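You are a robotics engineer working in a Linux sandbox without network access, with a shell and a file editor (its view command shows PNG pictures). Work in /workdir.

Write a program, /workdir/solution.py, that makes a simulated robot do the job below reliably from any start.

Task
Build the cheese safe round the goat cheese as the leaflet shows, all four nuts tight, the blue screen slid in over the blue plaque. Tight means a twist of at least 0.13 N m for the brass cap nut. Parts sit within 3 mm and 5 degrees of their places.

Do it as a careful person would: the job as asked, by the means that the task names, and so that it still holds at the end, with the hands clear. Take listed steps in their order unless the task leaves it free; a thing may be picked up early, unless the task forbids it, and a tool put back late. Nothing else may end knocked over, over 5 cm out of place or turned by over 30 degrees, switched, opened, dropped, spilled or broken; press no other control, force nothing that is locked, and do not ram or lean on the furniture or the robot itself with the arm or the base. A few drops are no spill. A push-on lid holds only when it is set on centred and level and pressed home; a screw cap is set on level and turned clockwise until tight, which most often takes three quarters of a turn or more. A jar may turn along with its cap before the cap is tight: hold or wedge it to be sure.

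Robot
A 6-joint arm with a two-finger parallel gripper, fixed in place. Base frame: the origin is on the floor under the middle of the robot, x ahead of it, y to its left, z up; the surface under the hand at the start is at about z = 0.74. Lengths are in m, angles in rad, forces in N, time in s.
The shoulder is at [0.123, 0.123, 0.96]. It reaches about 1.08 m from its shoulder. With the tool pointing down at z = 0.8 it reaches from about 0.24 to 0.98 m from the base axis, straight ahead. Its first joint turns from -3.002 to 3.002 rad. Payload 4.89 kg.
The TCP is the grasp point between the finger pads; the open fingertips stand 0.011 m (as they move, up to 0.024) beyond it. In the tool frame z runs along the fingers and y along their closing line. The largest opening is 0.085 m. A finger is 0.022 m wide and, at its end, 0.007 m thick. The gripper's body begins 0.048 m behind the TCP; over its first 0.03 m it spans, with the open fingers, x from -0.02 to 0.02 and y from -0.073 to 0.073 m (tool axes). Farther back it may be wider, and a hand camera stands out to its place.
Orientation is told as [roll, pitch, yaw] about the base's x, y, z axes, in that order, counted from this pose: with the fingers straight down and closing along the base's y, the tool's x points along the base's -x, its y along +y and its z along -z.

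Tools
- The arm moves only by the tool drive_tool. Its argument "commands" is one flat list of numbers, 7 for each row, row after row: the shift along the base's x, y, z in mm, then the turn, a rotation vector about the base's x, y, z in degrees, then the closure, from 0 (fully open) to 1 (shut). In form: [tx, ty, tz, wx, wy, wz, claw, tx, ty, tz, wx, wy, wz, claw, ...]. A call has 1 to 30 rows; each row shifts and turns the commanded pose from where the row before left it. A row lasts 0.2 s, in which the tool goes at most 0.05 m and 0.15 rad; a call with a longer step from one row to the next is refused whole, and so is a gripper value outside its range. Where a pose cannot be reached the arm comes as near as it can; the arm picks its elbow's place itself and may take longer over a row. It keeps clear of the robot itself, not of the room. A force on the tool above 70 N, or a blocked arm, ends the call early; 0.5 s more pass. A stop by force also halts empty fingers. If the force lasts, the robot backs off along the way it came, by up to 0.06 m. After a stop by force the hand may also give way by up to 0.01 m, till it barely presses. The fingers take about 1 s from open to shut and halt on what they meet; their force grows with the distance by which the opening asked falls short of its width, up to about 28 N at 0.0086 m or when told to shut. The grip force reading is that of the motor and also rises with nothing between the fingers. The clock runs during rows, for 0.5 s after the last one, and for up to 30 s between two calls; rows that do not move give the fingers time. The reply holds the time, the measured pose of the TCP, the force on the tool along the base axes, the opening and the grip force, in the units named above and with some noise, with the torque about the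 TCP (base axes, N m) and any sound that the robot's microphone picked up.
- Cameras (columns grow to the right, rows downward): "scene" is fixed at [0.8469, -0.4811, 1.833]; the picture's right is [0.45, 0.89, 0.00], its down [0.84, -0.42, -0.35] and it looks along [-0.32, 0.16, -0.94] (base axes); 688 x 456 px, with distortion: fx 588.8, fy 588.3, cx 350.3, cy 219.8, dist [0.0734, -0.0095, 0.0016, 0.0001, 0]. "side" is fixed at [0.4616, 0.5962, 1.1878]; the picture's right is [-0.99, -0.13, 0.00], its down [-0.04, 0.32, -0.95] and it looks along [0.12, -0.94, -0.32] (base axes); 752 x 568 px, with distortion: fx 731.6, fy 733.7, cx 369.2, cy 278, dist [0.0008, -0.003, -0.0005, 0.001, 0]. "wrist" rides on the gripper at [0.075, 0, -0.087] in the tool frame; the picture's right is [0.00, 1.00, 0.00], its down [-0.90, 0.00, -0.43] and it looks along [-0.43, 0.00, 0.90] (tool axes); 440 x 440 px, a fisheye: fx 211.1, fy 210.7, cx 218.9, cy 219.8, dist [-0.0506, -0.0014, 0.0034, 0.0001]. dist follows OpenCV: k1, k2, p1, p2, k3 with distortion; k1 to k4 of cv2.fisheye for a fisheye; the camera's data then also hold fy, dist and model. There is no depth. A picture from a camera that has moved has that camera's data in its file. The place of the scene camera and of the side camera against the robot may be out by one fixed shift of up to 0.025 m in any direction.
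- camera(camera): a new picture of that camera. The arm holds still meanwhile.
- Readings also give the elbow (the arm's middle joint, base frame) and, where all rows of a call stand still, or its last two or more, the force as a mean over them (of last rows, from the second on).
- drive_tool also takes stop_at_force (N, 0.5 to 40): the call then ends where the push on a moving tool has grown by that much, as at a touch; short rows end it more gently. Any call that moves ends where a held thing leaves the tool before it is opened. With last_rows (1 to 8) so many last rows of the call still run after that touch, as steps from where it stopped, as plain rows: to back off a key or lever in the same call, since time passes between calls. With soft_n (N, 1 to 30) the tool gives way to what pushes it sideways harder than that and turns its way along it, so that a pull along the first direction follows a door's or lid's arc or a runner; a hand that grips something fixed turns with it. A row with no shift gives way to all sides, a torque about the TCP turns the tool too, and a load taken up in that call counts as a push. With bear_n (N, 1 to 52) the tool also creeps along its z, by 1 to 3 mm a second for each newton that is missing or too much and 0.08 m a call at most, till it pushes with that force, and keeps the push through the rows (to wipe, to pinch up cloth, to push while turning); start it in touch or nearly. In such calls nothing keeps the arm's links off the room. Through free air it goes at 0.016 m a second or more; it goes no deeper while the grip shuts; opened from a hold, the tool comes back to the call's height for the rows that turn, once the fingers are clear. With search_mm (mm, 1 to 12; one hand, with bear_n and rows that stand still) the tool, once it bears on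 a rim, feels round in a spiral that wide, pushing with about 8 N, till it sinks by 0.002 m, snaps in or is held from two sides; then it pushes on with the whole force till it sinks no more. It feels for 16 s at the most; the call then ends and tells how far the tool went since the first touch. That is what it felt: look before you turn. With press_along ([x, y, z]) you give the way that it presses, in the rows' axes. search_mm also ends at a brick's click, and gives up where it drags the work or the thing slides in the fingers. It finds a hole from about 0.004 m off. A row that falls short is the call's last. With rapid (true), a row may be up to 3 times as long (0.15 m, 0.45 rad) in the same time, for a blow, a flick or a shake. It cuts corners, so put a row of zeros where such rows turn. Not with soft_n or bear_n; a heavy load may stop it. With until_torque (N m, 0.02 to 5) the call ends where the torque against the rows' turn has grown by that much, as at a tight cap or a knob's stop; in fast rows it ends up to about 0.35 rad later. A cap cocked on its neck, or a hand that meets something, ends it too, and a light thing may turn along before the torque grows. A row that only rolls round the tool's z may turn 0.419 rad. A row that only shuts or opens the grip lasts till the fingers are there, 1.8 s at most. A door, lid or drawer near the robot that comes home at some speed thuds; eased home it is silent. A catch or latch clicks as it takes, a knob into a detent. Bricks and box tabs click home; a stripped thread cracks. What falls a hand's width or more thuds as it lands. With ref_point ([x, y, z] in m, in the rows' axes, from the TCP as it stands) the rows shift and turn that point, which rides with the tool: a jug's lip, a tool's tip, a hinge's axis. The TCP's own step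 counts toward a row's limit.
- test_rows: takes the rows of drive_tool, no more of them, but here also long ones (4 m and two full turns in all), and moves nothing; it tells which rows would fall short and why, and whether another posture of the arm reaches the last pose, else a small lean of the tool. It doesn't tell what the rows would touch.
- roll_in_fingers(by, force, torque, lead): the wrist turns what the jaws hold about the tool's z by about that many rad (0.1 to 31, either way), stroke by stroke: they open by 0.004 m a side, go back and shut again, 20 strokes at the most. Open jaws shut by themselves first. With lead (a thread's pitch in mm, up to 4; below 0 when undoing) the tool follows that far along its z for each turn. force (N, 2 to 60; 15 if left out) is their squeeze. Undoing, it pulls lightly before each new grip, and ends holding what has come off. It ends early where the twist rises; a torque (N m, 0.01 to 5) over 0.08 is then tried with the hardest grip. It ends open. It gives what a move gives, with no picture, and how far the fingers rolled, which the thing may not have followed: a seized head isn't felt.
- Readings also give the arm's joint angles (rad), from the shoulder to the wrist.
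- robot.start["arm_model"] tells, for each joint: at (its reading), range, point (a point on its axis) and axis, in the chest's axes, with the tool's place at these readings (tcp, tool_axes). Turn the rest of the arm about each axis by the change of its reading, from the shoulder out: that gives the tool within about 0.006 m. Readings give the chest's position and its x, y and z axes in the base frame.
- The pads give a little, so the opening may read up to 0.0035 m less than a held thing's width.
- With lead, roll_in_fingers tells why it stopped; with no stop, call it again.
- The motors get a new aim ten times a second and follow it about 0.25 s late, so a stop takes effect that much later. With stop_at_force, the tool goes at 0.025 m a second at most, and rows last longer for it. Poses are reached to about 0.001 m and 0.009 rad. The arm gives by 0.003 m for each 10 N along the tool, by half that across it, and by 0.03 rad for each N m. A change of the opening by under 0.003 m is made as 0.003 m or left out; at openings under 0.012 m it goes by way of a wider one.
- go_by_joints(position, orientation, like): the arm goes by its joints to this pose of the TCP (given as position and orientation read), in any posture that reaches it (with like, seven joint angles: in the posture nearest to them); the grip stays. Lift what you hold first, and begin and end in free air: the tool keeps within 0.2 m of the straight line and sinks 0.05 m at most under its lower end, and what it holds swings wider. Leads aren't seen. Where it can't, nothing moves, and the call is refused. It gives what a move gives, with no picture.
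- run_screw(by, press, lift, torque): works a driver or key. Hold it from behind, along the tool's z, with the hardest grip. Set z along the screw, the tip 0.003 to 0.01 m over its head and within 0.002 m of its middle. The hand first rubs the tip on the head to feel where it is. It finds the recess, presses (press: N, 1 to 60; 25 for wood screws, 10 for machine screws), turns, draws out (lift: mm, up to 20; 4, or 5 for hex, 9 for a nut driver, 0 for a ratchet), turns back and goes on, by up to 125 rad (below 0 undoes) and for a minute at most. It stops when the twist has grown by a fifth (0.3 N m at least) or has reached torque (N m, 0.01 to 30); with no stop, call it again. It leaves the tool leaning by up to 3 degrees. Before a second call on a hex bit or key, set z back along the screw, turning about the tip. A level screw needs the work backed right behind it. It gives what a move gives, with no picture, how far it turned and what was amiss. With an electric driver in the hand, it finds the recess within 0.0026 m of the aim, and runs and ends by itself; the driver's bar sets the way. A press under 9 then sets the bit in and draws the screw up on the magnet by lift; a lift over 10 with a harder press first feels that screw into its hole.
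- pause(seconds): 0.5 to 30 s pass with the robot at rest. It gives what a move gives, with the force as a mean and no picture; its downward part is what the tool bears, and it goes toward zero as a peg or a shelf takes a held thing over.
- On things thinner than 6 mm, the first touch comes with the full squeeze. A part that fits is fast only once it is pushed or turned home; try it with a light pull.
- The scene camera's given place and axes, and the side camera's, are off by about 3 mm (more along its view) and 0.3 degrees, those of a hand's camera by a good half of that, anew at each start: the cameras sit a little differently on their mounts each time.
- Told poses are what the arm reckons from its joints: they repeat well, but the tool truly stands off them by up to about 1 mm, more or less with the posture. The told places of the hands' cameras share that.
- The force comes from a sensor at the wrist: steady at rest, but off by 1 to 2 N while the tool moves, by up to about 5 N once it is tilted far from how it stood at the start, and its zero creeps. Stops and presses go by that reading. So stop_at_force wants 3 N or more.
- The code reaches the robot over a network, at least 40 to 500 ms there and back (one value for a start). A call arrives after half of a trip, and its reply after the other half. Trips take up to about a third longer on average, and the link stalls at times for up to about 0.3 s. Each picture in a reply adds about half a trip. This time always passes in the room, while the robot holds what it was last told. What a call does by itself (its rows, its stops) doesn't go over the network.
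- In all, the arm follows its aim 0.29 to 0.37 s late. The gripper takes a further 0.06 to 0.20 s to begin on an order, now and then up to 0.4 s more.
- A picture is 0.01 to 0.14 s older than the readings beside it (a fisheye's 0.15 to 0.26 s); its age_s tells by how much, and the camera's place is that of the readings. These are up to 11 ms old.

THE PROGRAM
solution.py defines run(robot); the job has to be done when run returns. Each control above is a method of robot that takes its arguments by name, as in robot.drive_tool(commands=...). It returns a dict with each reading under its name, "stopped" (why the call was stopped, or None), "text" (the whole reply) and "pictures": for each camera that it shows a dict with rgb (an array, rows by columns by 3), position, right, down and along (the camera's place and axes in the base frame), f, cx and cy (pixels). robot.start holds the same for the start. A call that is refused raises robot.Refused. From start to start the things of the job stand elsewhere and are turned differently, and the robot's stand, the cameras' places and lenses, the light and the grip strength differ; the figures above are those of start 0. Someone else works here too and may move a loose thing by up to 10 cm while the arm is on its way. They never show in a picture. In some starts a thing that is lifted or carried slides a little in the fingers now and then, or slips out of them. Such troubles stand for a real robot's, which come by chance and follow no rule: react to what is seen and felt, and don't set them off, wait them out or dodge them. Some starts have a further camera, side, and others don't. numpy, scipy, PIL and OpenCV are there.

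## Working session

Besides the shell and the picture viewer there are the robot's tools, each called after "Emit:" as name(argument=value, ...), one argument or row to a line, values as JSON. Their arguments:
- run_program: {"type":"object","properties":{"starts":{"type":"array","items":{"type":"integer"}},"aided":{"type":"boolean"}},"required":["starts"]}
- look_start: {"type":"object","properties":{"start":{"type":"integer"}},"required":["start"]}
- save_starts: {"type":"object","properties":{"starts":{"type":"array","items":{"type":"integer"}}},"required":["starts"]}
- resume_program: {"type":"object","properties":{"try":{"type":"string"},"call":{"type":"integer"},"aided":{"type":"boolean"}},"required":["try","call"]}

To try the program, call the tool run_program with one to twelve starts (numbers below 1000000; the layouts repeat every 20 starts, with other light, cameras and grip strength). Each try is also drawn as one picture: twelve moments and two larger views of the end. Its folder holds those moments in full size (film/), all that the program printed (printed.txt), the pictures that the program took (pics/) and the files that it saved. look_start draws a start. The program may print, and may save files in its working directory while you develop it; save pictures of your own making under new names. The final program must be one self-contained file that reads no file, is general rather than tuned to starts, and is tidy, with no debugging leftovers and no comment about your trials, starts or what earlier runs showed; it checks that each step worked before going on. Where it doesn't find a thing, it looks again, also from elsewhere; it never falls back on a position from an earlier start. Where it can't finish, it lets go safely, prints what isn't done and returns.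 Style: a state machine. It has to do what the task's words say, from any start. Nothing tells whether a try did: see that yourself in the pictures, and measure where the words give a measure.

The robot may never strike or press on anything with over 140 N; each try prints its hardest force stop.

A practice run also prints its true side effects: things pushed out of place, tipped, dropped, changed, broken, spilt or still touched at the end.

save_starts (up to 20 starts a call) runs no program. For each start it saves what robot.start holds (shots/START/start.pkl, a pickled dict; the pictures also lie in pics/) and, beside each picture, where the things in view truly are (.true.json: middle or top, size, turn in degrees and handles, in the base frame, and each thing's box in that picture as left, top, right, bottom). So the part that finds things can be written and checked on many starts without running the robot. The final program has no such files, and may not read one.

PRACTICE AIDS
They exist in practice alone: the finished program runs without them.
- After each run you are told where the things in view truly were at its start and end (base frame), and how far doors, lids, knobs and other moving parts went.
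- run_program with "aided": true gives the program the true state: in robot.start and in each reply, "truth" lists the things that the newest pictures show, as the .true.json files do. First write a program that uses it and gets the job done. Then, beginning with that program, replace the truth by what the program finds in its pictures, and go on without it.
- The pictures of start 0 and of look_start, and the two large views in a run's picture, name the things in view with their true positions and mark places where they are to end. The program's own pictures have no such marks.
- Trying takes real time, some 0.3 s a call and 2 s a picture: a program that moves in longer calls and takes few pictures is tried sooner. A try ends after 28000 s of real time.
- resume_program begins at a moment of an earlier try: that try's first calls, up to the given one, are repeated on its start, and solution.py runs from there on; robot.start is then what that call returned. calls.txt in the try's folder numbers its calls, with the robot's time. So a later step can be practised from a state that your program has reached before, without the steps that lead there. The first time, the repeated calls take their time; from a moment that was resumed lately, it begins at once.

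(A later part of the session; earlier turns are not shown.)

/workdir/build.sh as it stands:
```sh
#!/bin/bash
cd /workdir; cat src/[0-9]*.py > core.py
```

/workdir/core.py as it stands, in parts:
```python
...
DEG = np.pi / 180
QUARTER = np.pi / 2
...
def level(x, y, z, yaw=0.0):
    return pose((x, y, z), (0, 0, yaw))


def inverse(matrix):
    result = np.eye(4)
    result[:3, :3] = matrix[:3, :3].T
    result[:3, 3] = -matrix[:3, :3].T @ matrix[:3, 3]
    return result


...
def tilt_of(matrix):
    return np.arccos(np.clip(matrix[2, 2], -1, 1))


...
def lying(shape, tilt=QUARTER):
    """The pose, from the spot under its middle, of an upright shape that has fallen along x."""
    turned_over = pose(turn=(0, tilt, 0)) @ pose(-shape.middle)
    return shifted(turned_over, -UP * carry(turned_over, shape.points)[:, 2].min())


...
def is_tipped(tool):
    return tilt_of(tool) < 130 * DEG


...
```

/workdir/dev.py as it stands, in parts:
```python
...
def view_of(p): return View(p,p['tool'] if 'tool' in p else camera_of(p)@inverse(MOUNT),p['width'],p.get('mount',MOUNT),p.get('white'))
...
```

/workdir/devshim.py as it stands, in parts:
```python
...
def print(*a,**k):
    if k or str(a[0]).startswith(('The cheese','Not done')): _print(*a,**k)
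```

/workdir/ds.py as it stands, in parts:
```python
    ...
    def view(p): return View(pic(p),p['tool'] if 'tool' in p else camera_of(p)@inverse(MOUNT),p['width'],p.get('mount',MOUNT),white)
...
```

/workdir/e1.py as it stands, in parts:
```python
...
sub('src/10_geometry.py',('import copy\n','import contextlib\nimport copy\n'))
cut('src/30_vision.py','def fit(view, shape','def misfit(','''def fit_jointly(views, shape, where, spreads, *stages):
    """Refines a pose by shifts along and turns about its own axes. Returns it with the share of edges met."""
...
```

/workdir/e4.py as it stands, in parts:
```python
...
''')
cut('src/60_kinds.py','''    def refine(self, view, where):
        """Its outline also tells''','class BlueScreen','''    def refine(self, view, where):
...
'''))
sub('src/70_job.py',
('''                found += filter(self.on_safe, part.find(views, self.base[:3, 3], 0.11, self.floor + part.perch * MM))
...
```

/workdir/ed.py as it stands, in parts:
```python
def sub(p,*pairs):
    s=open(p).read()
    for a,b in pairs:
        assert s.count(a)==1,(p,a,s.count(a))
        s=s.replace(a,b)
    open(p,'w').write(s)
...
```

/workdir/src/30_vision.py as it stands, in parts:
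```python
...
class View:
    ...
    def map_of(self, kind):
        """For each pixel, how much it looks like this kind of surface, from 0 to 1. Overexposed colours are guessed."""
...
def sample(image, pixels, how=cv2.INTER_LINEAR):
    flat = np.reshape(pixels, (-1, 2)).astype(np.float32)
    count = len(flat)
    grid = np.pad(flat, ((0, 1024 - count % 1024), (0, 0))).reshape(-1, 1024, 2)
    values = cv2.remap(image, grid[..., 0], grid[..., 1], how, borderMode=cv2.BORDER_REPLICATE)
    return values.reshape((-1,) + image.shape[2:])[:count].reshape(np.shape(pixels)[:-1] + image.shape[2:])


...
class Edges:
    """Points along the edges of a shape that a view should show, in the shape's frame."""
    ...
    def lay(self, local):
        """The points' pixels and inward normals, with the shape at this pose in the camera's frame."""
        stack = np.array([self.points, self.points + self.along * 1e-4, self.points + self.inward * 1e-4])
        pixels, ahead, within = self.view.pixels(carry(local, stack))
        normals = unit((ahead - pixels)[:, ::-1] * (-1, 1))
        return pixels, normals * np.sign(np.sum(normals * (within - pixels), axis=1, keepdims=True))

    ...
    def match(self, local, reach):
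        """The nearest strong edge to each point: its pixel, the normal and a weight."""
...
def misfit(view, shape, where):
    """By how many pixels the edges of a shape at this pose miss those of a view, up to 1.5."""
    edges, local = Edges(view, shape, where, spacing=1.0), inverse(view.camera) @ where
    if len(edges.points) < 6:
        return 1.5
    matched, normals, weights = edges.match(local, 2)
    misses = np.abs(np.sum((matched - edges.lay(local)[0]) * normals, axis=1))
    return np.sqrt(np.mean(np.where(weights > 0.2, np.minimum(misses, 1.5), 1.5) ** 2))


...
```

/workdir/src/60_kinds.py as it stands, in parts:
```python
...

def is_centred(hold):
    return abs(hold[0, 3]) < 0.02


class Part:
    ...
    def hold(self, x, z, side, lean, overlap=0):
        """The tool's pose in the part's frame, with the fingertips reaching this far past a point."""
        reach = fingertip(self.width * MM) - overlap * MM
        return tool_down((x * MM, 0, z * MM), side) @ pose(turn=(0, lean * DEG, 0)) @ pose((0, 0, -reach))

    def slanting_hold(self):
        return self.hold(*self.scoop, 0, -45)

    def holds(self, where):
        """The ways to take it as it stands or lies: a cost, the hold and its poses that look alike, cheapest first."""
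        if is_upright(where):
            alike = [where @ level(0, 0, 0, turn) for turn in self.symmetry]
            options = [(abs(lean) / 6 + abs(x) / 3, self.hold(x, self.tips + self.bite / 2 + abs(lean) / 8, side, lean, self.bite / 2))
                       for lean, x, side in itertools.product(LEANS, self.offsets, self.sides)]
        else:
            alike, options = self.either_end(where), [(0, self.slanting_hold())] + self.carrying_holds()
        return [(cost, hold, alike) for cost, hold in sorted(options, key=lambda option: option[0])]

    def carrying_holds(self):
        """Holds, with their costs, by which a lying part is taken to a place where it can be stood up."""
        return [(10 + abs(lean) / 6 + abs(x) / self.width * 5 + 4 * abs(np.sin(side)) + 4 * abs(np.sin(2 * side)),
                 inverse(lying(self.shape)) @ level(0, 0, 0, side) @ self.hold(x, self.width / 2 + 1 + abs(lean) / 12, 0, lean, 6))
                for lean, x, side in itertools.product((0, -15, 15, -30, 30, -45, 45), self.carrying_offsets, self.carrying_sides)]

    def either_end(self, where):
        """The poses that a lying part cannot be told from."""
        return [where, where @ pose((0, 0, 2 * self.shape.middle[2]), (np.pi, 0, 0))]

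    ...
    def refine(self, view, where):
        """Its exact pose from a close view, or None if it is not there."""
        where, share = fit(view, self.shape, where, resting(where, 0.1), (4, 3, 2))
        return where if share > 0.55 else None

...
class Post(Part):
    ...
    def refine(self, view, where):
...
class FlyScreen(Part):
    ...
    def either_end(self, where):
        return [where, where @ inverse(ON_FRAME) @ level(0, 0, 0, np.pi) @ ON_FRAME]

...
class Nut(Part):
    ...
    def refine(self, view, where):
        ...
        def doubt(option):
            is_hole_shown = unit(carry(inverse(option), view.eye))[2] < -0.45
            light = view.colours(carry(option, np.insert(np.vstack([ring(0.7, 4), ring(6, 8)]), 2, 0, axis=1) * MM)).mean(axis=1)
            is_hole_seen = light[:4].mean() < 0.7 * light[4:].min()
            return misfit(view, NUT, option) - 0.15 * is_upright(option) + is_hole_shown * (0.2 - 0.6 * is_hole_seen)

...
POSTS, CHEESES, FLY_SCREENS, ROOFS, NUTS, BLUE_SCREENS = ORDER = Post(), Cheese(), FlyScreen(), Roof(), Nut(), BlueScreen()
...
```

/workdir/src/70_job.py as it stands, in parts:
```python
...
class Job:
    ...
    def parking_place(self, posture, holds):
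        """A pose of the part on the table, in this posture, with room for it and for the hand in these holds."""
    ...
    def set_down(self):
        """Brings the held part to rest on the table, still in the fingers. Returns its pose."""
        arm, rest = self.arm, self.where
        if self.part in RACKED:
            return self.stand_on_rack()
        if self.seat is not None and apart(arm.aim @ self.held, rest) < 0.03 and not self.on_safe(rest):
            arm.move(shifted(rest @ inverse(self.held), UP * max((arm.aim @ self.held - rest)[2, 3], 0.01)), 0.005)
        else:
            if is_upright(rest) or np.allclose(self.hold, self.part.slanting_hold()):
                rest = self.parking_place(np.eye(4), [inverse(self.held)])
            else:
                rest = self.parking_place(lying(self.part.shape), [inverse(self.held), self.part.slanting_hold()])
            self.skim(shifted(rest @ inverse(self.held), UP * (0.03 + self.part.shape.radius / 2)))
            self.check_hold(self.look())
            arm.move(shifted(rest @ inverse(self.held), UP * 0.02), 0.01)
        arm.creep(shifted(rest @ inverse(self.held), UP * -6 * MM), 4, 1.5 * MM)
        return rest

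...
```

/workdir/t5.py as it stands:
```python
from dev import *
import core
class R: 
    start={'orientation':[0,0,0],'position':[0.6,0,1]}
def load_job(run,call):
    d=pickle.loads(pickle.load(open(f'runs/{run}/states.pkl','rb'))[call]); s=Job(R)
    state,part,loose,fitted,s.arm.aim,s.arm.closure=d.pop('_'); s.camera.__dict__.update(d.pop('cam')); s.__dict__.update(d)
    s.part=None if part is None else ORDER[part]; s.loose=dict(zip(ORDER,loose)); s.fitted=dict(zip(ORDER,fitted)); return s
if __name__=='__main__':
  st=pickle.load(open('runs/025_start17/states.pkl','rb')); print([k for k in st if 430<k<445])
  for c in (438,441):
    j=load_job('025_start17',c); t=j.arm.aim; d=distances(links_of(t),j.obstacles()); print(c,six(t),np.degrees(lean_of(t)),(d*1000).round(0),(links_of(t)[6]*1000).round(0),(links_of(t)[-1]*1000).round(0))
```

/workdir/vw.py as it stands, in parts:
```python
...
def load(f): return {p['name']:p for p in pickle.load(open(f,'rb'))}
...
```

```bash
cd /workdir && grep -n "misfit" src/*.py; cat ed.py; cat > e5.py <<'EOF'
from ed import *
sub('src/30_vision.py','''    """By how many pixels the edges of a shape at this pose miss those of a view, up to 1.5."""
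    edges, local = Edges(view, shape, where, spacing=1.0), inverse(view.camera) @ where
    if len(edges.points) < 6:
        return 1.5
    matched, normals, weights = edges.match(local, 2)
    misses = np.abs(np.sum((matched - edges.lay(local)[0]) * normals, axis=1))
    return np.sqrt(np.mean(np.where(weights > 0.2, np.minimum(misses, 1.5), 1.5) ** 2))
''','''    """By how many pixels the outline of a shape at this pose misses that in a view. Its colour outside the outline adds to that."""
    edges, local = Edges(view, shape, where, spacing=1.0), inverse(view.camera) @ where
    if len(edges.points) < 6:
        return np.inf
    pixels, (matched, normals, weights) = edges.lay(local)[0], edges.match(local, 2)
    misses = np.where(weights > 0.2, np.minimum(np.abs(np.sum((matched - pixels) * normals, axis=1)), 1.5), 1.5)
    return np.sqrt(np.mean(misses ** 2)) + 3 * sample(view.map_of(shape.contrast), pixels - normals).mean()
''')
sub('src/60_kinds.py','''light[:4].mean() < 0.7 * light[4:].min()''','''light[:4].mean() < 0.55 * light[4:].min()''')
sub('src/60_kinds.py','''is_hole_shown * (0.2 - 0.6 * is_hole_seen)''','''is_hole_shown * (0.8 - 1.1 * is_hole_seen)''')
EOF
python3 e5.py && ./build.sh && cat > t45.py <<'EOF'
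from t5 import *
import collections,pickle,sys
from multiprocessing import Pool
rows=pickle.load(open('nuts.pkl','rb'))
def one(a):
    f=NUTS.refine(view_of(a[4]),a[5])
    return a[2][:3],a[3]//10*10,None if f is None else round(np.degrees(tilt_of(f)))
with Pool(2) as P: C=collections.Counter(P.map(one,rows))
for k in sorted(C,key=str): print(k,C[k])
EOF
python3 t45.py; cat x8.py; cat mk.sh; cat devjob.py
```

```text
src/30_vision.py:295:def misfit(view, shape, where):
src/60_kinds.py:208:            return misfit(view, NUT, option) - 0.15 * is_upright(option) + is_hole_shown * (0.2 - 0.6 * is_hole_seen)
def sub(p,*pairs):
    s=open(p).read()
    for a,b in pairs:
        assert s.count(a)==1,(p,a,s.count(a))
        s=s.replace(a,b)
    open(p,'w').write(s)
def cut(p,a,b,new):
    s=open(p).read(); i=s.index(a); j=s.index(b,i); open(p,'w').write(s[:i]+new+s[j:])
PATIENCE=30
def _done(s,seat):
    s.arm.robot.log('   NOTE done',s.part.name); Job.done(s,seat); return State.END
DevJob.done=_done
#!/bin/bash
cd /workdir; ./build.sh; (cat core.py devshim.py; echo "RESUME=${1:-None}"; cat devjob.py $2) > solution.py; python3 -m py_compile solution.py
def tp(x): return level(x['centre'][0],x['centre'][1],x['foot_top_z'][0],x['yaw']*DEG)
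TRUE={'post':'grooved post','cheese':'dry goat cheese','fly screen':'fly screen','roof':'slotted roof board','nut':'brass cap nut','blue screen':'blue sliding screen'}
def six(m): return 'None' if m is None else '(%.1f %.1f %.1f | %.0f %.0f %.0f)'%(*(m[:3,3]*1000),*(turn_of(m)*1000))
_fit=fit; SH=[]
def fit(*a,**k):
    r=_fit(*a,**k); SH.append(round(float(r[1]),2)); return r
class DevJob(Job):
    def step(s,state):
        R=s.arm.robot; R.tag=state.name+':'+(s.part.name if s.part else '')
        R.log('==',R.tag,'call',R.n,'t %.0f'%s.arm.reading['time'])
        s.dump(state); s.cur=state.name
        return super().step(state)
    def retry(s,state,reason):
        s.arm.robot.log('   RETRY',s.part and s.part.name,s.cur,'->',state.name,'#%d'%s.arm.robot.n,reason)
        if 'none is seen' in str(reason):
            s.misses=getattr(s,'misses',0)+1
            if s.misses%2==0:
                s.arm.robot.log('   SKIP',s.part.name); k=s.open_seats(s.part)[0]; s.fitted[s.part][k]=s.part.seats[k]; s.setbacks=0; return State.CHOOSE
        if s.held is not None and state is State.RECOVER and not s.holding():
            R=s.arm.robot; R.log('   DROP',s.part.name,'from',(s.arm.told@s.held)[:3,3]*1000-(0,0,740),'origin',s.where[:2,3]*1000,'base',s.base[:2,3]*1000,'t %.1f'%(s.arm.reading['time']-s.t0))
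            R.camera(camera='scene'); R.log('   NOW',[(x['centre'],x['tilt']) for x in R.truth if x['name']==TRUE[s.part.name] and (x['tilt']>3 or np.linalg.norm(x['centre'][:2]-s.arm.told[:2,3])<0.06)])
        return super().retry(state,reason)
    def dump(s,state):
        d={k:v for k,v in s.__dict__.items() if k not in('arm','camera','part','loose','fitted')}
        d['cam']={k:v for k,v in s.camera.__dict__.items() if k!='arm'}
        d['_']=(state.name,ORDER.index(s.part) if s.part else None,[s.loose[p] for p in ORDER],[s.fitted[p] for p in ORDER],s.arm.aim,s.arm.closure)
        s.arm.robot.states.setdefault(s.arm.robot.n,pickle.dumps(d))
    def restore(s,b):
        d=pickle.loads(b); state,part,loose,fitted,s.arm.aim,s.arm.closure=d.pop('_'); s.camera.__dict__.update(d.pop('cam')); s.__dict__.update(d)
        s.part=None if part is None else ORDER[part]; s.loose=dict(zip(ORDER,loose)); s.fitted=dict(zip(ORDER,fitted)); return State[state]
    def look(s):
        v=super().look(); R=s.arm.robot
        R.shots[-1].update(tool=v.tool,mount=s.camera.mount,white=s.camera.white,gripped=s.gripped,base=s.base,held=s.held,where=s.where,seat=s.seat,aim=s.arm.aim,part=s.part and s.part.name,floor=s.floor,fitted=[dict(s.fitted[p]) for p in ORDER],loose=[list(s.loose[p]) for p in ORDER],rack=s.rack,leaflet=s.leaflet)
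        if s.held is not None:
            c=carry(v.tool@s.held,s.part.shape.middle); x=s.true_part(c)
            if x is not None and isinstance(s.part,FlyScreen):
                e=v.tool[:3,:3].T@(x['centre']-c)*1000
                if np.abs(e).max()>2.5: R.log('   SCREEN OFF #%d'%R.n,e,x['tilt'])
        return v
    def true_part(s,near):
        c=[x for x in s.arm.robot.truth if x['name']==TRUE[s.part.name]]
        return min(c,key=lambda x:np.linalg.norm(np.subtract(x['centre'],near))) if c else None
    def check_hold(s,v):
        R=s.arm.robot; g=s.held; r=super().check_hold(v)
        c=carry(v.tool@s.held,s.part.shape.middle); x=s.true_part(c); s.te=None if x is None else (v.tool[:3,:3].T@(x['centre']-c)*1000,x['tilt'])
        ch=s.held@inverse(g); sl=np.linalg.norm(ch[:3,3])>0.002 or np.linalg.norm(turn_of(ch))>0.015
        if sl or (x is not None and np.abs(s.te[0]).max()>2.5 and not isinstance(s.part,FlyScreen)): R.log('   SLID' if sl else '   MISS',s.part.name,s.cur,'#%d'%R.n,six(ch),r,'true-est',s.te)
        return r
    def done(s,seat):
        if s.part.name==STOP: s.arm.robot.log('   NOTE done',s.part.name); super().done(seat); return State.END if not s.open_seats(s.part) else State.CHOOSE
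        return super().done(seat)
    def track_safe(s,v):
        b0=s.base; r=super().track_safe(v); R=s.arm.robot
        x=[x for x in R.truth if x['name']=='cheese safe base']
        R.log('   track #%d'%R.n,SH[-1],(inverse(b0)@s.base)[:3,3]*1000,'true-est',(np.array(x[0]['centre'][:2])-s.base[:2,3])*1000 if x else None)
        return r
    def lower(s):
        r=super().lower(); s.arm.robot.log('   lower',s.part.name,'%.1f'%s.height()); return r
    def seen_at(s,v):
        part,seat=s.part,s.seat; SH.clear(); r=super().seen_at(v); x=s.true_part(carry(s.base@seat,part.shape.middle))
        s.arm.robot.log('   seen',part.name,'#%d'%s.arm.robot.n,SH,six(r),'true',x and (carry(inverse(s.base@seat),x['centre'])-part.shape.middle)*1000); return r
    def lift(s):
        s.t0=s.arm.reading['time']; return super().lift()
    def survey(s):
        r=super().survey(); s.arm.robot.log('   stock',[len(s.loose[p]) for p in ORDER],s.leaflet is not None); return r
    def plan(s,ways):
        r=super().plan(ways)
        if r and (s.seat is None or abs(lean_of(s.hold)[1])>0.3): s.arm.robot.log('   plan',s.part.name,'hold x %.0f lean %.0f'%(s.hold[0,3]*1000,np.degrees(lean_of(s.hold)[1])),s.slot)
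        return r
    def way_to_edge(s):
        fr=super().way_to_edge(); x=s.true_part(s.part.middle(s.where)); f=lambda f:(np.r_[(inverse(s.table)@f)[:2,3]*1000,np.degrees(yaw_of(inverse(s.table)@f))]).round()
        s.arm.robot.log('   NOTE drag',len(fr),f(fr[0]),f(fr[-1]),'tilt %.0f'%np.degrees(tilt_of(s.where)),'true-est',x and ((x['centre']-s.part.middle(s.where))*1000,x['tilt'])); return fr
    def grasp(s):
        x=s.true_part(s.part.middle(s.where))
        if x is not None and (not is_upright(s.where) or x['tilt']>3): s.arm.robot.log('   NOTE lying true-est',(x['centre']-s.part.middle(s.where))*1000,x['tilt'],x['yaw'],'%.0f'%np.degrees(yaw_of(s.where)))
        return super().grasp()
    def travel(s,goal):
        key=s.part and (s.part.name,len(s.fitted[s.part]))
        if s.cur=='ALIGN' and key in INJECT and key not in s.__dict__.setdefault('injected',[]):
            s.injected.append(key); poses=s.arm.route(goal,s.cruising_height()); f=INJECT[key]
            if f is None: f=np.random.default_rng(int(s.base[0,3]*1e5)+len(s.injected)).uniform(0.1,0.75)
            s.arm.follow(poses[:max(1,int(f*len(poses)))]); s.arm.grip((s.part.width+8)*MM); s.arm.robot.pause(seconds=1); raise Setback('injected drop')
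        super().travel(goal)
INJECT={}; STOP=None; PATIENCE=70
def run(robot):
    R=Rec(robot); R.states={}
    job=DevJob(R); state=State.FIND_BASE
    if RESUME:
        R.n=RESUME[1]; state=job.restore(pickle.load(open('/workdir/runs/%s/states.pkl'%RESUME[0],'rb'))[R.n])
    try:
        while state is not State.END: state=job.step(state)
    finally:
        R.save(); pickle.dump(R.states,open('states.pkl','wb'))Traceback (most recent call last):
  File "/workdir/e5.py", line 2, in <module>
    sub('src/30_vision.py','''    """By how many pixels the edges of a shape at this pose miss those of a view, up to 1.5."""
    ~~~^^^^^^^^^^^^^^^^^^^^^^^^^^^^^^^^^^^^^^^^^^^^^^^^^^^^^^^^^^^^^^^^^^^^^^^^^^^^^^^^^^^^^^^^^^^^^^^^^^^^^^^^^^^^^^^^^^^^^^
        edges, local = Edges(view, shape, where, spacing=1.0), inverse(view.camera) @ where
        ^^^^^^^^^^^^^^^^^^^^^^^^^^^^^^^^^^^^^^^^^^^^^^^^^^^^^^^^^^^^^^^^^^^^^^^^^^^^^^^^^^^
    ...<11 lines>...
        return np.sqrt(np.mean(misses ** 2)) + 3 * sample(view.map_of(shape.contrast), pixels - normals).mean()
        ^^^^^^^^^^^^^^^^^^^^^^^^^^^^^^^^^^^^^^^^^^^^^^^^^^^^^^^^^^^^^^^^^^^^^^^^^^^^^^^^^^^^^^^^^^^^^^^^^^^^^^^
    ''')
    ^^^^
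  File "/workdir/ed.py", line 3, in sub
    for a,b in pairs:
        ^^^
ValueError: too many values to unpack (expected 2)
python3.13: can't open file '/workdir/t45.py': [Errno 2] No such file or directory
```

```bash
cd /workdir && cat >> ed.py <<'EOF'
def rep(p,a,b): sub(p,(a,b))
EOF
sed -i 's/^sub(/rep(/' e5.py && python3 e5.py && ./build.sh && cat > t45.py <<'EOF'
from t5 import *
import collections,pickle,sys
from multiprocessing import Pool
rows=pickle.load(open('nuts.pkl','rb'))
def one(a):
    f=NUTS.refine(view_of(a[4]),a[5])
    return a[2][:3],a[3]//10*10,None if f is None else round(np.degrees(tilt_of(f)))
with Pool(2) as P: C=collections.Counter(P.map(one,rows))
for k in sorted(C,key=str): print(k,C[k])
EOF
python3 t45.py; for r in 304 305 307 301; do echo $r; grep -n "RETRY\|DROP\|NOW" runs/044_start$r/log.txt | head -12; done
```

```text
('APP', 0, 0) 76
('APP', 0, None) 1
('APP', 140, 149) 4
('APP', 90, 90) 44
('LOC', 0, 0) 14
('LOC', 140, 149) 2
('LOC', 90, 0) 11
('LOC', 90, 90) 19
304
304:   RETRY fly screen LIFT -> RECOVER #245 stopped in row 7: the held thing left the tool; the commanded pose is now the measured one
305:   DROP fly screen from [ 619.8  -136.08   38.55] origin [ 619.71 -136.54] base [ 427.91 -360.64] t 2.4
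306:   NOW [([0.621, -0.138, 0.805], 0)]
382:   RETRY nut ALIGN -> RECOVER #305 stopped in row 9: the held thing left the tool; the commanded pose is now the measured one
383:   DROP nut from [ 472.18 -517.94  196.78] origin [ 478.24 -523.48] base [ 428.01 -360.1 ] t 5.8
384:   NOW [([0.49, -0.48, 0.751], 149)]
398:   RETRY nut APPROACH -> APPROACH #316 it is not as it seemed
403:   RETRY nut APPROACH -> APPROACH #319 it is not as it seemed
408:   RETRY nut APPROACH -> APPROACH #322 it is not as it seemed
419:   RETRY nut LIFT -> PARK #329 it has to be gripped anew
434:   RETRY nut APPROACH -> APPROACH #341 it is not as it seemed
438:   RETRY nut APPROACH -> APPROACH #344 it is not as it seemed
305
104:   RETRY post ALIGN -> RECOVER #92 stopped in row 22: the held thing left the tool; the commanded pose is now the measured one
105:   DROP post from [ 437.68 -379.97  196.74] origin [ 883.49 -215.07] base [ 507.64 -386.96] t 8.0
106:   NOW []
115:   RETRY post LOCATE -> SURVEY #99 it is not where it was
171:   RETRY post LOCATE -> SURVEY #143 it is not where it was
187:   RETRY post CHOOSE -> SURVEY #166 none is seen
203:   RETRY post CHOOSE -> SURVEY #189 none is seen
220:   RETRY cheese ALIGN -> PARK #202 it has slid in the fingers
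241:   RETRY cheese ALIGN -> PARK #221 it has slid in the fingers
262:   RETRY cheese ALIGN -> PARK #240 it has slid in the fingers
283:   RETRY cheese ALIGN -> PARK #259 it has slid in the fingers
304:   RETRY cheese ALIGN -> PARK #278 it has slid in the fingers
307
152:   RETRY post ALIGN -> RECOVER #121 stopped in row 4: the held thing left the tool; the commanded pose is now the measured one
153:   DROP post from [ 618.03 -620.44  128.17] origin [ 617.75 -620.57] base [ 490.93 -485.89] t 5.1
154:   NOW [([0.618, -0.62, 0.802], 0)]
172:   RETRY post ALIGN -> RECOVER #136 stopped in row 11: the held thing left the tool; the commanded pose is now the measured one
173:   DROP post from [ 601.95 -583.34  197.82] origin [ 617.49 -620.27] base [ 491.34 -485.84] t 6.3
174:   NOW [([0.565, -0.642, 0.755], 90)]
184:   RETRY post APPROACH -> SURVEY #143 the hand cannot get at it
194:   RETRY post APPROACH -> SURVEY #151 the hand cannot get at it
209:   RETRY post CHOOSE -> SURVEY #173 none is seen
228:   RETRY post APPROACH -> SURVEY #198 the hand cannot get at it
246:   RETRY post APPROACH -> SURVEY #222 the hand cannot get at it
264:   RETRY post APPROACH -> SURVEY #246 the hand cannot get at it
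301
299:   RETRY fly screen VERIFY -> LOCATE #245 it is not home
316:   RETRY fly screen ALIGN -> PARK #258 it has slid in the fingers
347:   RETRY fly screen VERIFY -> LOCATE #280 it is not home
364:   RETRY fly screen ALIGN -> PARK #293 it has slid in the fingers
394:   RETRY fly screen VERIFY -> LOCATE #314 it is not home
411:   RETRY fly screen ALIGN -> PARK #327 it has slid in the fingers
441:   RETRY fly screen VERIFY -> LOCATE #348 it is not home
446:   RETRY fly screen APPROACH -> LOCATE #352 it has moved
463:   RETRY fly screen ALIGN -> PARK #365 it has slid in the fingers
494:   RETRY fly screen VERIFY -> LOCATE #387 it is not home
499:   RETRY fly screen APPROACH -> LOCATE #391 it has moved
516:   RETRY fly screen ALIGN -> PARK #404 it has slid in the fingers
```

```bash
cd /workdir && grep -n "^==" runs/044_start304/log.txt | sed -n '/call 30[0-9]/,/call 345/p' | head -30; grep -n "^==" runs/044_start305/log.txt | sed -n '/call 9[0-9]/,/call 130/p' | head; grep -n "^==" runs/044_start307/log.txt | sed -n '/call 13[0-9]/,/call 160/p' | head; grep -n "^==" runs/044_start301/log.txt | sed -n '/call 23[0-9]/,/call 250/p' | head; ./mk.sh "('044_start304',305)" x8.py
```

```text
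376:== GRASP:nut call 300 t 713
378:== LIFT:nut call 302 t 715
380:== ALIGN:nut call 304 t 718
385:== RECOVER:nut call 306 t 721
391:== CHOOSE:nut call 311 t 735
392:== LOCATE:nut call 311 t 735
394:== APPROACH:nut call 313 t 738
399:== APPROACH:nut call 316 t 748
404:== APPROACH:nut call 319 t 759
409:== APPROACH:nut call 322 t 771
413:== GRASP:nut call 325 t 779
416:== LIFT:nut call 327 t 781
420:== PARK:nut call 329 t 784
428:== LOCATE:nut call 336 t 809
430:== APPROACH:nut call 338 t 815
435:== APPROACH:nut call 341 t 824
439:== APPROACH:nut call 344 t 836
443:== APPROACH:nut call 346 t 842
446:== APPROACH:nut call 348 t 851
450:== APPROACH:nut call 350 t 858
453:== APPROACH:nut call 352 t 867
457:== APPROACH:nut call 354 t 874
462:== APPROACH:nut call 357 t 884
466:== APPROACH:nut call 360 t 895
470:== APPROACH:nut call 362 t 902
473:== APPROACH:nut call 364 t 911
477:== APPROACH:nut call 366 t 917
482:== APPROACH:nut call 369 t 927
486:== APPROACH:nut call 372 t 943
491:== APPROACH:nut call 375 t 954
102:== ALIGN:post call 91 t 204
107:== RECOVER:post call 93 t 210
112:== CHOOSE:post call 97 t 217
113:== LOCATE:post call 97 t 217
116:== SURVEY:post call 99 t 220
121:== CHOOSE:post call 105 t 232
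122:== LOCATE:post call 105 t 232
124:== APPROACH:post call 107 t 238
127:== GRASP:post call 110 t 244
129:== LIFT:post call 112 t 246
166:== GRASP:post call 131 t 283
168:== LIFT:post call 133 t 285
170:== ALIGN:post call 135 t 288
175:== RECOVER:post call 137 t 292
180:== CHOOSE:post call 141 t 299
181:== LOCATE:post call 141 t 299
183:== APPROACH:post call 143 t 303
185:== SURVEY:post call 143 t 303
190:== CHOOSE:post call 149 t 316
191:== LOCATE:post call 149 t 316
278:== LIFT:fly screen call 230 t 558
280:== ALIGN:fly screen call 232 t 561
286:== SLIDE_IN:fly screen call 237 t 574
292:== RELEASE:fly screen call 241 t 593
295:== VERIFY:fly screen call 243 t 597
300:== LOCATE:fly screen call 245 t 600
302:== APPROACH:fly screen call 247 t 602
305:== GRASP:fly screen call 250 t 608
```

```bash
cd /workdir && ./mk.sh "('044_start304',311)" x8.py
```

```text
(no output)
```

Emit:
resume_program(
  try="044_start304",
  call=311,
  aided=true,
)

```text
start 304: the program ran to its end; ended at 954 s after 31 calls; force stops 0; side effects: none; picture: runs/045_start304/film.png
truly, at the start (base frame, m): cheese safe base middle [0.428, -0.361, 0.817], turned 47.0 degrees; grooved post middle [0.533, -0.243, 0.802], turned -144.0 degrees; grooved post middle [0.867, -0.093, 0.802], turned 104.0 degrees; grooved post middle [0.71, -0.386, 0.802], turned -96.0 degrees; grooved post middle [0.549, -0.501, 0.802], turned -4.0 degrees; fly screen middle [0.598, -0.168, 0.805], turned -36.0 degrees; fly screen middle [0.62, -0.137, 0.805], turned -36.0 degrees; fly screen middle [0.642, -0.106, 0.805], turned -36.0 degrees; blue sliding screen middle [0.665, -0.075, 0.824], turned -36.0 degrees; slotted roof board middle [0.201, -0.518, 0.758], turned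 -137.0 degrees; dry goat cheese middle [0.272, -0.695, 0.756], turned -97.0 degrees; brass cap nut middle [0.389, -0.535, 0.751], turned 19.0 degrees; brass cap nut middle [0.479, -0.525, 0.751], turned -46.0 degrees; brass cap nut middle [0.489, -0.601, 0.751], turned 146.0 degrees; brass cap nut middle [0.098, -0.755, 0.751], turned 131.0 degrees; screen holder middle [0.631, -0.121, 0.756], turned -126.0 degrees
truly, at the end (base frame, m): cheese safe base middle [0.427, -0.361, 0.817], turned 46.0 degrees; grooved post middle [0.424, -0.248, 0.816], turned -134.0 degrees; grooved post middle [0.43, -0.474, 0.816], turned 45.0 degrees; grooved post middle [0.54, -0.358, 0.816], turned 136.0 degrees; grooved post middle [0.314, -0.364, 0.816], turned -44.0 degrees; fly screen middle [0.482, -0.303, 0.818], turned -43.0 degrees; fly screen middle [0.372, -0.419, 0.818], turned -44.0 degrees; fly screen middle [0.369, -0.306, 0.818], turned -134.0 degrees; blue sliding screen middle [0.665, -0.075, 0.824], turned -36.0 degrees; slotted roof board middle [0.427, -0.361, 0.896], turned 47.0 degrees; dry goat cheese middle [0.428, -0.36, 0.774], turned -66.0 degrees; brass cap nut middle [0.314, -0.363, 0.898], turned -126.0 degrees; brass cap nut middle [0.491, -0.48, 0.751], turned 124.0 degrees; brass cap nut middle [0.489, -0.601, 0.751], turned 146.0 degrees; brass cap nut middle [0.098, -0.755, 0.751], turned 131.0 degrees; leaflet middle [0.596, -0.691, 0.873], turned -133.0 degrees
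```

```bash
cd /workdir && cat runs/045_start304/log.txt | cut -c1-200; cat ev.sh
```

```text
== CHOOSE:nut call 311 t 735
== LOCATE:nut call 311 t 735
  #312 drive 11 z 963.7 F [-0.4, 0.3, -0.2] w 30.0 0.1 
== APPROACH:nut call 313 t 738
   RETRY nut APPROACH -> LOCATE #313 the hand cannot get at it
== LOCATE:nut call 313 t 738
  #314 drive 7 z 964.3 F [-0.1, 0.1, -0.1] w 30.0 0.0 
== APPROACH:nut call 315 t 742
  #316 drive 24 z 801.1 F [0.0, 0.4, 0.7] w 36.0 0.1 
  #318 drive 7 6 z 767.9 F [-0.2, 0.5, 0.4] w 36.0 0.0 
== GRASP:nut call 318 t 757
  #319 drive 3 z 768.1 F [-0.14, 0.57, 0.74] w 18.7 43.2 
== LIFT:nut call 320 t 759
  #321 drive 7 z 802.9 F [-0.1, 0.4, -0.3] w 18.7 43.0 
== ALIGN:nut call 322 t 762
  #323 drive 27 z 965.7 F [-0.2, -0.3, -0.6] w 18.7 42.9 
   track #324 0.95 [-0.04  0.23  0.  ] true-est [-0.05 -0.86]
  #325 drive 2 z 965.6 F [-0.1, -0.2, -0.7] w 18.7 43.4 
  #326 drive 13 3.5 z 926.9 F [-0.3, 0.0, 0.0] w 18.7 43.1 
   track #327 0.94 [ 0.04 -0.15  0.  ] true-est [-0.19 -0.78]
  #328 drive 2 z 927.0 F [-0.3, 0.0, -0.2] w 18.7 42.7 
  #329 drive 2 z 927.0 F [-0.4, 0.2, -0.1] w 18.7 42.7 
  #330 drive 2 z 927.6 F [-0.3, 0.1, -0.7] w 18.7 42.9 
  #331 drive 2 z 927.4 F [-0.2, 0.1, -0.5] w 18.7 42.6 
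== INSERT:nut call 331 t 780
  #332 drive 2 3.5 z 922.6 F [-0.1, 0.2, -0.6] w 18.7 42.5 
  #333 drive 14 3.5 z 919.6 F [-2.8, 1.1, -2.6] w 18.0 43.1 stopped in row 3: touch
   lower nut 5.3
== RELEASE:nut call 333 t 783
  #334 drive 3 z 920.6 F [-0.99, 0.45, -0.85] w 28.1 0.0 
== FASTEN:nut call 334 t 785
  #335 drive 6 z 918.3 F [-0.3, 0.1, 0.0] w 28.1 0.1 
  #336 roll_  24 15 0.2 0.8 z 915.9 F [-0.35, 0.18, 0.09] w 28.1 0.0 fingers rolled: 18.326 | strokes: 7
  #337 roll_  24 15 0.2 0.8 z 914.1 F [-0.41, 0.28, -0.12] w 28.1 0.0 fingers rolled: 15.708 | strokes: 6
  #338 roll_  24 15 0.2 0.8 z 914.4 F [-0.29, -0.03, -0.05] w 28.1 0.1 fingers rolled: 3.526 | strokes: 4 | stopped: the twist at the wrist rose to the torque asked for
  #339 drive 3 z 914.4 F [-0.29, -0.01, -0.02] w 28.1 0.1 
  #340 drive 7 z 954.6 F [-0.3, 0.3, -0.5] w 28.1 0.0 
  #341 drive 8 z 998.8 F [-0.6, 0.1, -0.3] w 28.1 0.1 
   track #342 0.9 [-0.55  0.64  0.  ] true-est [-0.35 -0.82]
   NOTE done nut
#!/bin/bash
for d in "$@"; do echo "#### $d"; grep -E '^   (RETRY|SLID|MISS|DROP|NOW|SKIP|SCREEN|plan|stock|NOTE)|heard|Traceback|Error' runs/$d/log.txt | sed 's/array//; s/true-est/te/; s/ \+/ /g; s/the commanded.*//' | awk '{k=$1 $2 $3 $4; if(k==p && ($1=="RETRY"||$1=="SCREEN")) n++; else n=0; p=k; if(n<2) print}' | cut -c1-${W:-150}; done
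```

```bash
cd /workdir && cat > e6.py <<'EOF'
from ed import *
rep('src/60_kinds.py','''            alike, options = self.either_end(where), [(0, self.slanting_hold())] + self.carrying_holds()
''','''            alike, options = self.either_end(where), [(0, self.slanting_hold())] + self.carrying_holds(QUARTER, 10)
            if is_overturned(where):
                options += self.carrying_holds(tilt_of(where), 30)
''')
rep('src/60_kinds.py','''    def carrying_holds(self):
        """Holds, with their costs, by which a lying part is taken to a place where it can be stood up."""
        return [(10 + abs(lean) / 6 + abs(x) / self.width * 5 + 4 * abs(np.sin(side)) + 4 * abs(np.sin(2 * side)),
                 inverse(lying(self.shape)) @ level(0, 0, 0, side) @ self.hold(x, self.width / 2 + 1 + abs(lean) / 12, 0, lean, 6))
''','''    def carrying_holds(self, tilt, cost):
        """Holds, with their costs, by which a fallen part is carried off and laid down at this tilt."""
        return [(cost + abs(lean) / 6 + abs(x) / self.width * 5 + 4 * abs(np.sin(side)) + 4 * abs(np.sin(2 * side)),
                 inverse(lying(self.shape, tilt)) @ level(0, 0, 0, side) @ self.hold(x, self.width / 2 + 1 + abs(lean) / 12, 0, lean, 6))
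''')
rep('src/60_kinds.py','''def is_centred(hold):''','''def is_overturned(where):
    return tilt_of(where) > 140 * DEG


def is_centred(hold):''')
rep('src/70_job.py','''            else:
                rest = self.parking_place(lying(self.part.shape), [inverse(self.held), self.part.slanting_hold()])
''','''            elif is_tipped(lying(self.part.shape) @ self.hold):
                rest = self.parking_place(lying(self.part.shape, tilt_of(rest)), [inverse(self.held)])
            else:
                rest = self.parking_place(lying(self.part.shape), [inverse(self.held), self.part.slanting_hold()])
''')
EOF
python3 e6.py && ./mk.sh "('044_start304',311)" x8.py
```

```text
(no output)
```

Emit:
resume_program(
  try="044_start304",
  call=311,
  aided=true,
)

```text
start 304: the program ran to its end; ended at 1175 s after 122 calls; force stops 0; side effects: none; picture: runs/046_start304/film.png
truly, at the start (base frame, m): cheese safe base middle [0.428, -0.361, 0.817], turned 47.0 degrees; grooved post middle [0.533, -0.243, 0.802], turned -144.0 degrees; grooved post middle [0.867, -0.093, 0.802], turned 104.0 degrees; grooved post middle [0.71, -0.386, 0.802], turned -96.0 degrees; grooved post middle [0.549, -0.501, 0.802], turned -4.0 degrees; fly screen middle [0.598, -0.168, 0.805], turned -36.0 degrees; fly screen middle [0.62, -0.137, 0.805], turned -36.0 degrees; fly screen middle [0.642, -0.106, 0.805], turned -36.0 degrees; blue sliding screen middle [0.665, -0.075, 0.824], turned -36.0 degrees; slotted roof board middle [0.201, -0.518, 0.758], turned -137.0 degrees; dry goat cheese middle [0.272, -0.695, 0.756], turned -97.0 degrees; brass cap nut middle [0.389, -0.535, 0.751], turned 19.0 degrees; brass cap nut middle [0.479, -0.525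, 0.751], turned -46.0 degrees; brass cap nut middle [0.489, -0.601, 0.751], turned 146.0 degrees; brass cap nut middle [0.098, -0.755, 0.751], turned 131.0 degrees; screen holder middle [0.631, -0.121, 0.756], turned -126.0 degrees
truly, at the end (base frame, m): cheese safe base middle [0.423, -0.362, 0.817], turned 46.0 degrees; grooved post middle [0.42, -0.248, 0.816], turned -134.0 degrees; grooved post middle [0.425, -0.475, 0.816], turned 46.0 degrees; grooved post middle [0.31, -0.364, 0.816], turned -44.0 degrees; fly screen middle [0.478, -0.304, 0.818], turned -44.0 degrees; fly screen middle [0.367, -0.419, 0.818], turned -43.0 degrees; fly screen middle [0.364, -0.306, 0.818], turned -134.0 degrees; blue sliding screen middle [0.665, -0.075, 0.824], turned -36.0 degrees; slotted roof board middle [0.423, -0.36, 0.896], turned 46.0 degrees; dry goat cheese middle [0.424, -0.361, 0.774], turned -66.0 degrees; brass cap nut middle [0.389, -0.535, 0.751], turned 19.0 degrees; brass cap nut middle [0.31, -0.364, 0.898], turned -57.0 degrees; brass cap nut middle [0.489, -0.601, 0.751], turned 146.0 degrees; brass cap nut middle [0.098, -0.755, 0.751], turned 131.0 degrees; leaflet middle [0.596, -0.691, 0.873], turned -133.0 degrees; screen holder middle [0.631, -0.122, 0.756], turned -126.0 degrees
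```

```bash
cd /workdir && W=170 ./ev.sh 046_start304; grep -v "^   track\|drive 2 " runs/046_start304/log.txt | cut -c1-130 | head -90
```

```text
#### 046_start304
 plan nut hold x -9 lean 159 None
 NOTE lying te [ 0.45 -0.85 0.6 ] 148 124.0 -114
 RETRY nut LIFT -> PARK #321 it has to be gripped anew
 plan nut hold x -17 lean -135 None
 RETRY nut APPROACH -> APPROACH #331 it is not as it seemed
 plan nut hold x -19 lean -105 None
 NOTE lying te [0.13 0.44 0.6 ] 148 133.0 -103
 RETRY nut LIFT -> PARK #338 it has to be gripped anew
 RETRY nut APPROACH -> APPROACH #348 it is not as it seemed
 plan nut hold x -18 lean -45 None
 NOTE lying te [-0.53 -0.19 0.57] 90 165.0 -107
 RETRY nut LIFT -> RECOVER #354 stopped in row 7: the held thing left the tool; 
 DROP nut from [ 371.23 -649.73 44.1 ] origin [ 371.58 -649.76] base [ 428.25 -360.27] t 3.1
 NOW [([0.352, -0.685, 0.751], 148)]
 plan nut hold x -19 lean -105 None
 NOTE lying te [-0.01 -0.25 0.6 ] 148 159.0 -1
 RETRY nut LIFT -> PARK #368 it has to be gripped anew
 plan nut hold x -18 lean -45 None
 NOTE lying te [-0.94 0.32 0.57] 90 90.0 2
 RETRY nut LIFT -> PARK #383 it has to be gripped anew
 NOTE done nut
== CHOOSE:nut call 311 t 735
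== LOCATE:nut call 311 t 735
  #312 drive 11 z 963.7 F [-0.5, 0.6, -0.6] w 30.0 0.1 
== APPROACH:nut call 313 t 738
   plan nut hold x -9 lean 159 None
  #314 drive 30 z 812.1 F [-0.7, 0.3, -0.2] w 36.0 0.1 
  #317 drive 7 6 z 768.1 F [-0.6, 0.3, -0.2] w 36.0 0.0 
== GRASP:nut call 317 t 752
   NOTE lying true-est [ 0.45 -0.85  0.6 ] 148 124.0 -114
  #318 drive 3 z 767.9 F [-0.9, 0.22, 0.07] w 24.7 42.6 
== LIFT:nut call 319 t 754
  #320 drive 7 z 802.9 F [-0.9, 0.2, -1.1] w 24.7 42.7 
   RETRY nut LIFT -> PARK #321 it has to be gripped anew
== PARK:nut call 321 t 757
  #322 drive 10 z 804.9 F [-0.8, 0.6, -0.8] w 24.7 43.7 
  #324 drive 6 z 788.5 F [-1.0, 0.3, -0.1] w 24.7 42.8 
  #325 drive 18 4 z 768.1 F [-1.1, 0.4, 0.4] w 24.7 42.8 stopped in row 17: touch
  #326 drive 3 z 768.1 F [-1.22, 0.2, 0.21] w 36.5 0.1 
  #327 drive 7 z 808.0 F [-0.9, 0.4, -0.6] w 36.5 0.1 
== LOCATE:nut call 327 t 772
  #328 drive 29 z 964.2 F [-0.8, 0.3, -0.1] w 36.5 0.1 
== APPROACH:nut call 329 t 778
   plan nut hold x -17 lean -135 None
  #330 drive 16 z 805.6 F [-0.8, 0.9, 0.8] w 36.5 0.0 
   RETRY nut APPROACH -> APPROACH #331 it is not as it seemed
== APPROACH:nut call 331 t 783
   plan nut hold x -19 lean -105 None
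  #332 drive 25 z 804.5 F [0.8, 1.3, 2.0] w 36.5 0.0 
  #334 drive 7 6 z 769.6 F [0.7, 1.3, 2.2] w 36.5 0.1 
== GRASP:nut call 334 t 794
   NOTE lying true-est [0.13 0.44 0.6 ] 148 133.0 -103
  #335 drive 3 z 769.7 F [0.76, 1.33, 2.09] w 18.7 42.9 
== LIFT:nut call 336 t 796
  #337 drive 7 z 805.4 F [0.6, 1.3, 0.7] w 18.7 42.3 
   RETRY nut LIFT -> PARK #338 it has to be gripped anew
== PARK:nut call 338 t 799
  #339 drive 12 z 805.4 F [-0.8, -0.2, -1.4] w 18.7 42.7 
  #341 drive 6 z 788.2 F [-0.7, -0.1, -0.7] w 18.7 42.2 
  #342 drive 18 4 z 768.5 F [-0.5, -0.1, 0.0] w 18.7 43.1 stopped in row 15: touch
  #343 drive 3 z 768.5 F [-0.39, -0.18, -0.16] w 36.0 0.1 
  #344 drive 7 z 808.7 F [-0.2, -0.2, -1.2] w 36.0 0.2 
== LOCATE:nut call 344 t 814
  #345 drive 18 z 963.9 F [-0.7, 0.2, 0.0] w 36.0 0.0 
== APPROACH:nut call 346 t 818
  #347 drive 13 z 800.9 F [-0.4, 0.1, 0.3] w 36.0 0.1 
   RETRY nut APPROACH -> APPROACH #348 it is not as it seemed
== APPROACH:nut call 348 t 825
   plan nut hold x -18 lean -45 None
  #349 drive 26 z 800.5 F [0.8, 1.5, 1.7] w 36.0 0.1 
  #351 drive 7 6 z 766.5 F [0.9, 1.2, 1.8] w 36.0 0.0 
== GRASP:nut call 351 t 835
   NOTE lying true-est [-0.53 -0.19  0.57] 90 165.0 -107
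  #352 drive 3 z 765.7 F [1.02, 1.32, 1.83] w 18.7 43.2 
== LIFT:nut call 353 t 838
  #354 drive 7 z 801.3 F [1.1, 1.1, 1.2] w 0.0 22.3 stopped in row 7: the held thing left the tool; the commanded pose is now the 
   RETRY nut LIFT -> RECOVER #354 stopped in row 7: the held thing left the tool; the commanded pose is now the measured one
   DROP nut from [ 371.23 -649.73   44.1 ] origin [ 371.58 -649.76] base [ 428.25 -360.27] t 3.1
   NOW [([0.352, -0.685, 0.751], 148)]
== RECOVER:nut call 355 t 841
  #356 drive 3 z 801.2 F [0.95, 1.34, 1.19] w 30.0 0.0 
  #357 drive 7 z 841.7 F [1.0, 1.3, 1.3] w 30.0 0.1 
  #358 drive 27 z 1059.7 F [-0.3, -0.3, -0.5] w 30.0 0.1 
== CHOOSE:nut call 359 t 852
== LOCATE:nut call 359 t 852
  #360 drive 15 z 965.4 F [-0.4, 0.6, -0.6] w 30.0 0.0 
== APPROACH:nut call 361 t 856
   plan nut hold x -19 lean -105 None
  #362 drive 21 z 804.3 F [-1.0, 0.3, -0.5] w 36.0 0.0 
  #364 drive 7 6 z 770.2 F [-0.8, 0.1, -0.6] w 36.0 0.1 
== GRASP:nut call 364 t 866
   NOTE lying true-est [-0.01 -0.25  0.6 ] 148 159.0 -1
  #365 drive 3 z 770.5 F [-1.0, 0.14, -0.3] w 18.7 42.8 
== LIFT:nut call 366 t 868
  #367 drive 7 z 805.1 F [-1.0, -0.1, -1.7] w 18.7 42.9 
   RETRY nut LIFT -> PARK #368 it has to be gripped anew
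== PARK:nut call 368 t 871
  #369 drive 12 z 805.0 F [1.0, 0.3, 0.0] w 18.7 43.0 
  #371 drive 6 z 788.0 F [0.4, 0.1, 0.4] w 18.7 42.2 
  #372 drive 18 4 z 768.3 F [0.5, 0.2, 0.7] w 18.7 42.7 stopped in row 16: touch
  #373 drive 3 z 768.3 F [0.5, 0.2, 0.63] w 36.0 0.0 
  #374 drive 7 z 808.5 F [0.5, 0.3, -0.2] w 36.0 0.1 
== LOCATE:nut call 374 t 886
  #375 drive 20 z 964.4 F [-0.4, 0.5, -0.2] w 36.0 0.1 
== APPROACH:nut call 376 t 891
   plan nut hold x -18 lean -45 None
  #377 drive 22 z 800.4 F [-1.1, -0.2, -0.6] w 36.0 0.0 
  #379 drive 7 6 z 766.1 F [-1.0, 0.0, -0.3] w 36.0 0.0 
== GRASP:nut call 379 t 901
   NOTE lying true-est [-0.94  0.32  0.57] 90 90.0 2
  #380 drive 3 z 766.3 F [-1.02, -0.18, -0.26] w 18.7 42.9 
```

```bash
cd /workdir && ./mk.sh "('044_start305',97)" x8.py
```

```text
(no output)
```

Emit:
resume_program(
  try="044_start305",
  call=97,
  aided=true,
)

```text
start 305: the program ran to its end; ended at 291 s after 36 calls; force stops 0; side effects: none; picture: runs/047_start305/film.png
truly, at the start (base frame, m): cheese safe base middle [0.507, -0.387, 0.817], turned 131.0 degrees; grooved post middle [0.631, -0.29, 0.802], turned 116.0 degrees; grooved post middle [0.669, -0.499, 0.802], turned -132.0 degrees; grooved post middle [0.883, -0.216, 0.802], turned 47.0 degrees; grooved post middle [0.708, -0.295, 0.802], turned 80.0 degrees; fly screen middle [0.698, -0.16, 0.805], turned -21.0 degrees; fly screen middle [0.711, -0.124, 0.805], turned -21.0 degrees; fly screen middle [0.725, -0.089, 0.805], turned -21.0 degrees; blue sliding screen middle [0.738, -0.053, 0.824], turned -21.0 degrees; slotted roof board middle [0.352, -0.585, 0.758], turned -134.0 degrees; dry goat cheese middle [0.122, -0.713, 0.756],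 turned 175.0 degrees; brass cap nut middle [0.344, -0.301, 0.751], turned -90.0 degrees; brass cap nut middle [0.556, -0.605, 0.751], turned 113.0 degrees; brass cap nut middle [0.212, -0.524, 0.751], turned -26.0 degrees; brass cap nut middle [0.463, -0.667, 0.751], turned -50.0 degrees; screen holder middle [0.718, -0.106, 0.756], turned -111.0 degrees
truly, at the end (base frame, m): cheese safe base middle [0.507, -0.387, 0.817], turned 130.0 degrees; grooved post middle [0.619, -0.396, 0.816], turned 130.0 degrees; grooved post middle [0.669, -0.499, 0.802], turned -132.0 degrees; grooved post middle [0.394, -0.377, 0.816], turned -50.0 degrees; grooved post middle [0.498, -0.5, 0.816], turned 40.0 degrees; fly screen middle [0.698, -0.16, 0.805], turned -21.0 degrees; fly screen middle [0.711, -0.124, 0.805], turned -21.0 degrees; fly screen middle [0.725, -0.089, 0.805], turned -21.0 degrees; blue sliding screen middle [0.738, -0.053, 0.824], turned -21.0 degrees; slotted roof board middle [0.352, -0.585, 0.758], turned -134.0 degrees; dry goat cheese middle [0.122, -0.713, 0.756], turned 175.0 degrees; brass cap nut middle [0.344, -0.301, 0.751], turned -90.0 degrees; brass cap nut middle [0.556, -0.605, 0.751], turned 113.0 degrees; brass cap nut middle [0.212, -0.524, 0.751], turned -26.0 degrees; brass cap nut middle [0.463, -0.667, 0.751], turned -50.0 degrees; leaflet middle [0.769, -0.591, 0.873], turned -134.0 degrees
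```

```bash
cd /workdir && W=170 ./ev.sh $(ls runs | tail -1); ./mk.sh "('044_start307',141)" x8.py
```

```text
#### 047_start305
 RETRY post LOCATE -> SURVEY #99 it is not where it was
 stock [2, 1, 3, 1, 4, 1] True
 NOTE done post
```

Emit:
resume_program(
  try="044_start307",
  call=141,
  aided=true,
)

```text
start 307: the program ran to its end; ended at 490 s after 74 calls; force stops 0; side effects: none; picture: runs/048_start307/film.png
truly, at the start (base frame, m): cheese safe base middle [0.492, -0.486, 0.817], turned -133.0 degrees; grooved post middle [0.791, -0.462, 0.802], turned 154.0 degrees; grooved post middle [0.608, -0.3, 0.802], turned -72.0 degrees; grooved post middle [0.618, -0.62, 0.802], turned 125.0 degrees; grooved post middle [0.662, -0.376, 0.802], turned 70.0 degrees; fly screen middle [0.706, -0.211, 0.805], turned -66.0 degrees; fly screen middle [0.74, -0.196, 0.805], turned -66.0 degrees; fly screen middle [0.775, -0.18, 0.805], turned -66.0 degrees; blue sliding screen middle [0.81, -0.165, 0.824], turned -66.0 degrees; slotted roof board middle [0.287, -0.676, 0.758], turned -141.0 degrees; dry goat cheese middle [0.158, -0.831, 0.756], turned 121.0 degrees; brass cap nut middle [0.644, -0.58, 0.751], turned -121.0 degrees; brass cap nut middle [0.57, -0.657, 0.751], turned 98.0 degrees; brass cap nut middle [0.398, -0.785, 0.751], turned 44.0 degrees; brass cap nut middle [0.503, -0.714, 0.751], turned 31.0 degrees; screen holder middle [0.758, -0.188, 0.756], turned -156.0 degrees
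truly, at the end (base frame, m): cheese safe base middle [0.492, -0.485, 0.817], turned -134.0 degrees; grooved post middle [0.605, -0.483, 0.816], turned 136.0 degrees; grooved post middle [0.379, -0.486, 0.816], turned -44.0 degrees; grooved post middle [0.491, -0.371, 0.816], turned -43.0 degrees; grooved post middle [0.492, -0.598, 0.816], turned 46.0 degrees; fly screen middle [0.706, -0.211, 0.805], turned -66.0 degrees; fly screen middle [0.74, -0.196, 0.805], turned -66.0 degrees; fly screen middle [0.775, -0.18, 0.805], turned -66.0 degrees; blue sliding screen middle [0.81, -0.165, 0.824], turned -66.0 degrees; slotted roof board middle [0.287, -0.676, 0.758], turned -141.0 degrees; dry goat cheese middle [0.158, -0.831, 0.756], turned 121.0 degrees; brass cap nut middle [0.644, -0.58, 0.751], turned -121.0 degrees; brass cap nut middle [0.572, -0.667, 0.751], turned 100.0 degrees; brass cap nut middle [0.398, -0.785, 0.751], turned 44.0 degrees; brass cap nut middle [0.503, -0.714, 0.751], turned 31.0 degrees; leaflet middle [0.73, -0.744, 0.873], turned -129.0 degrees
```

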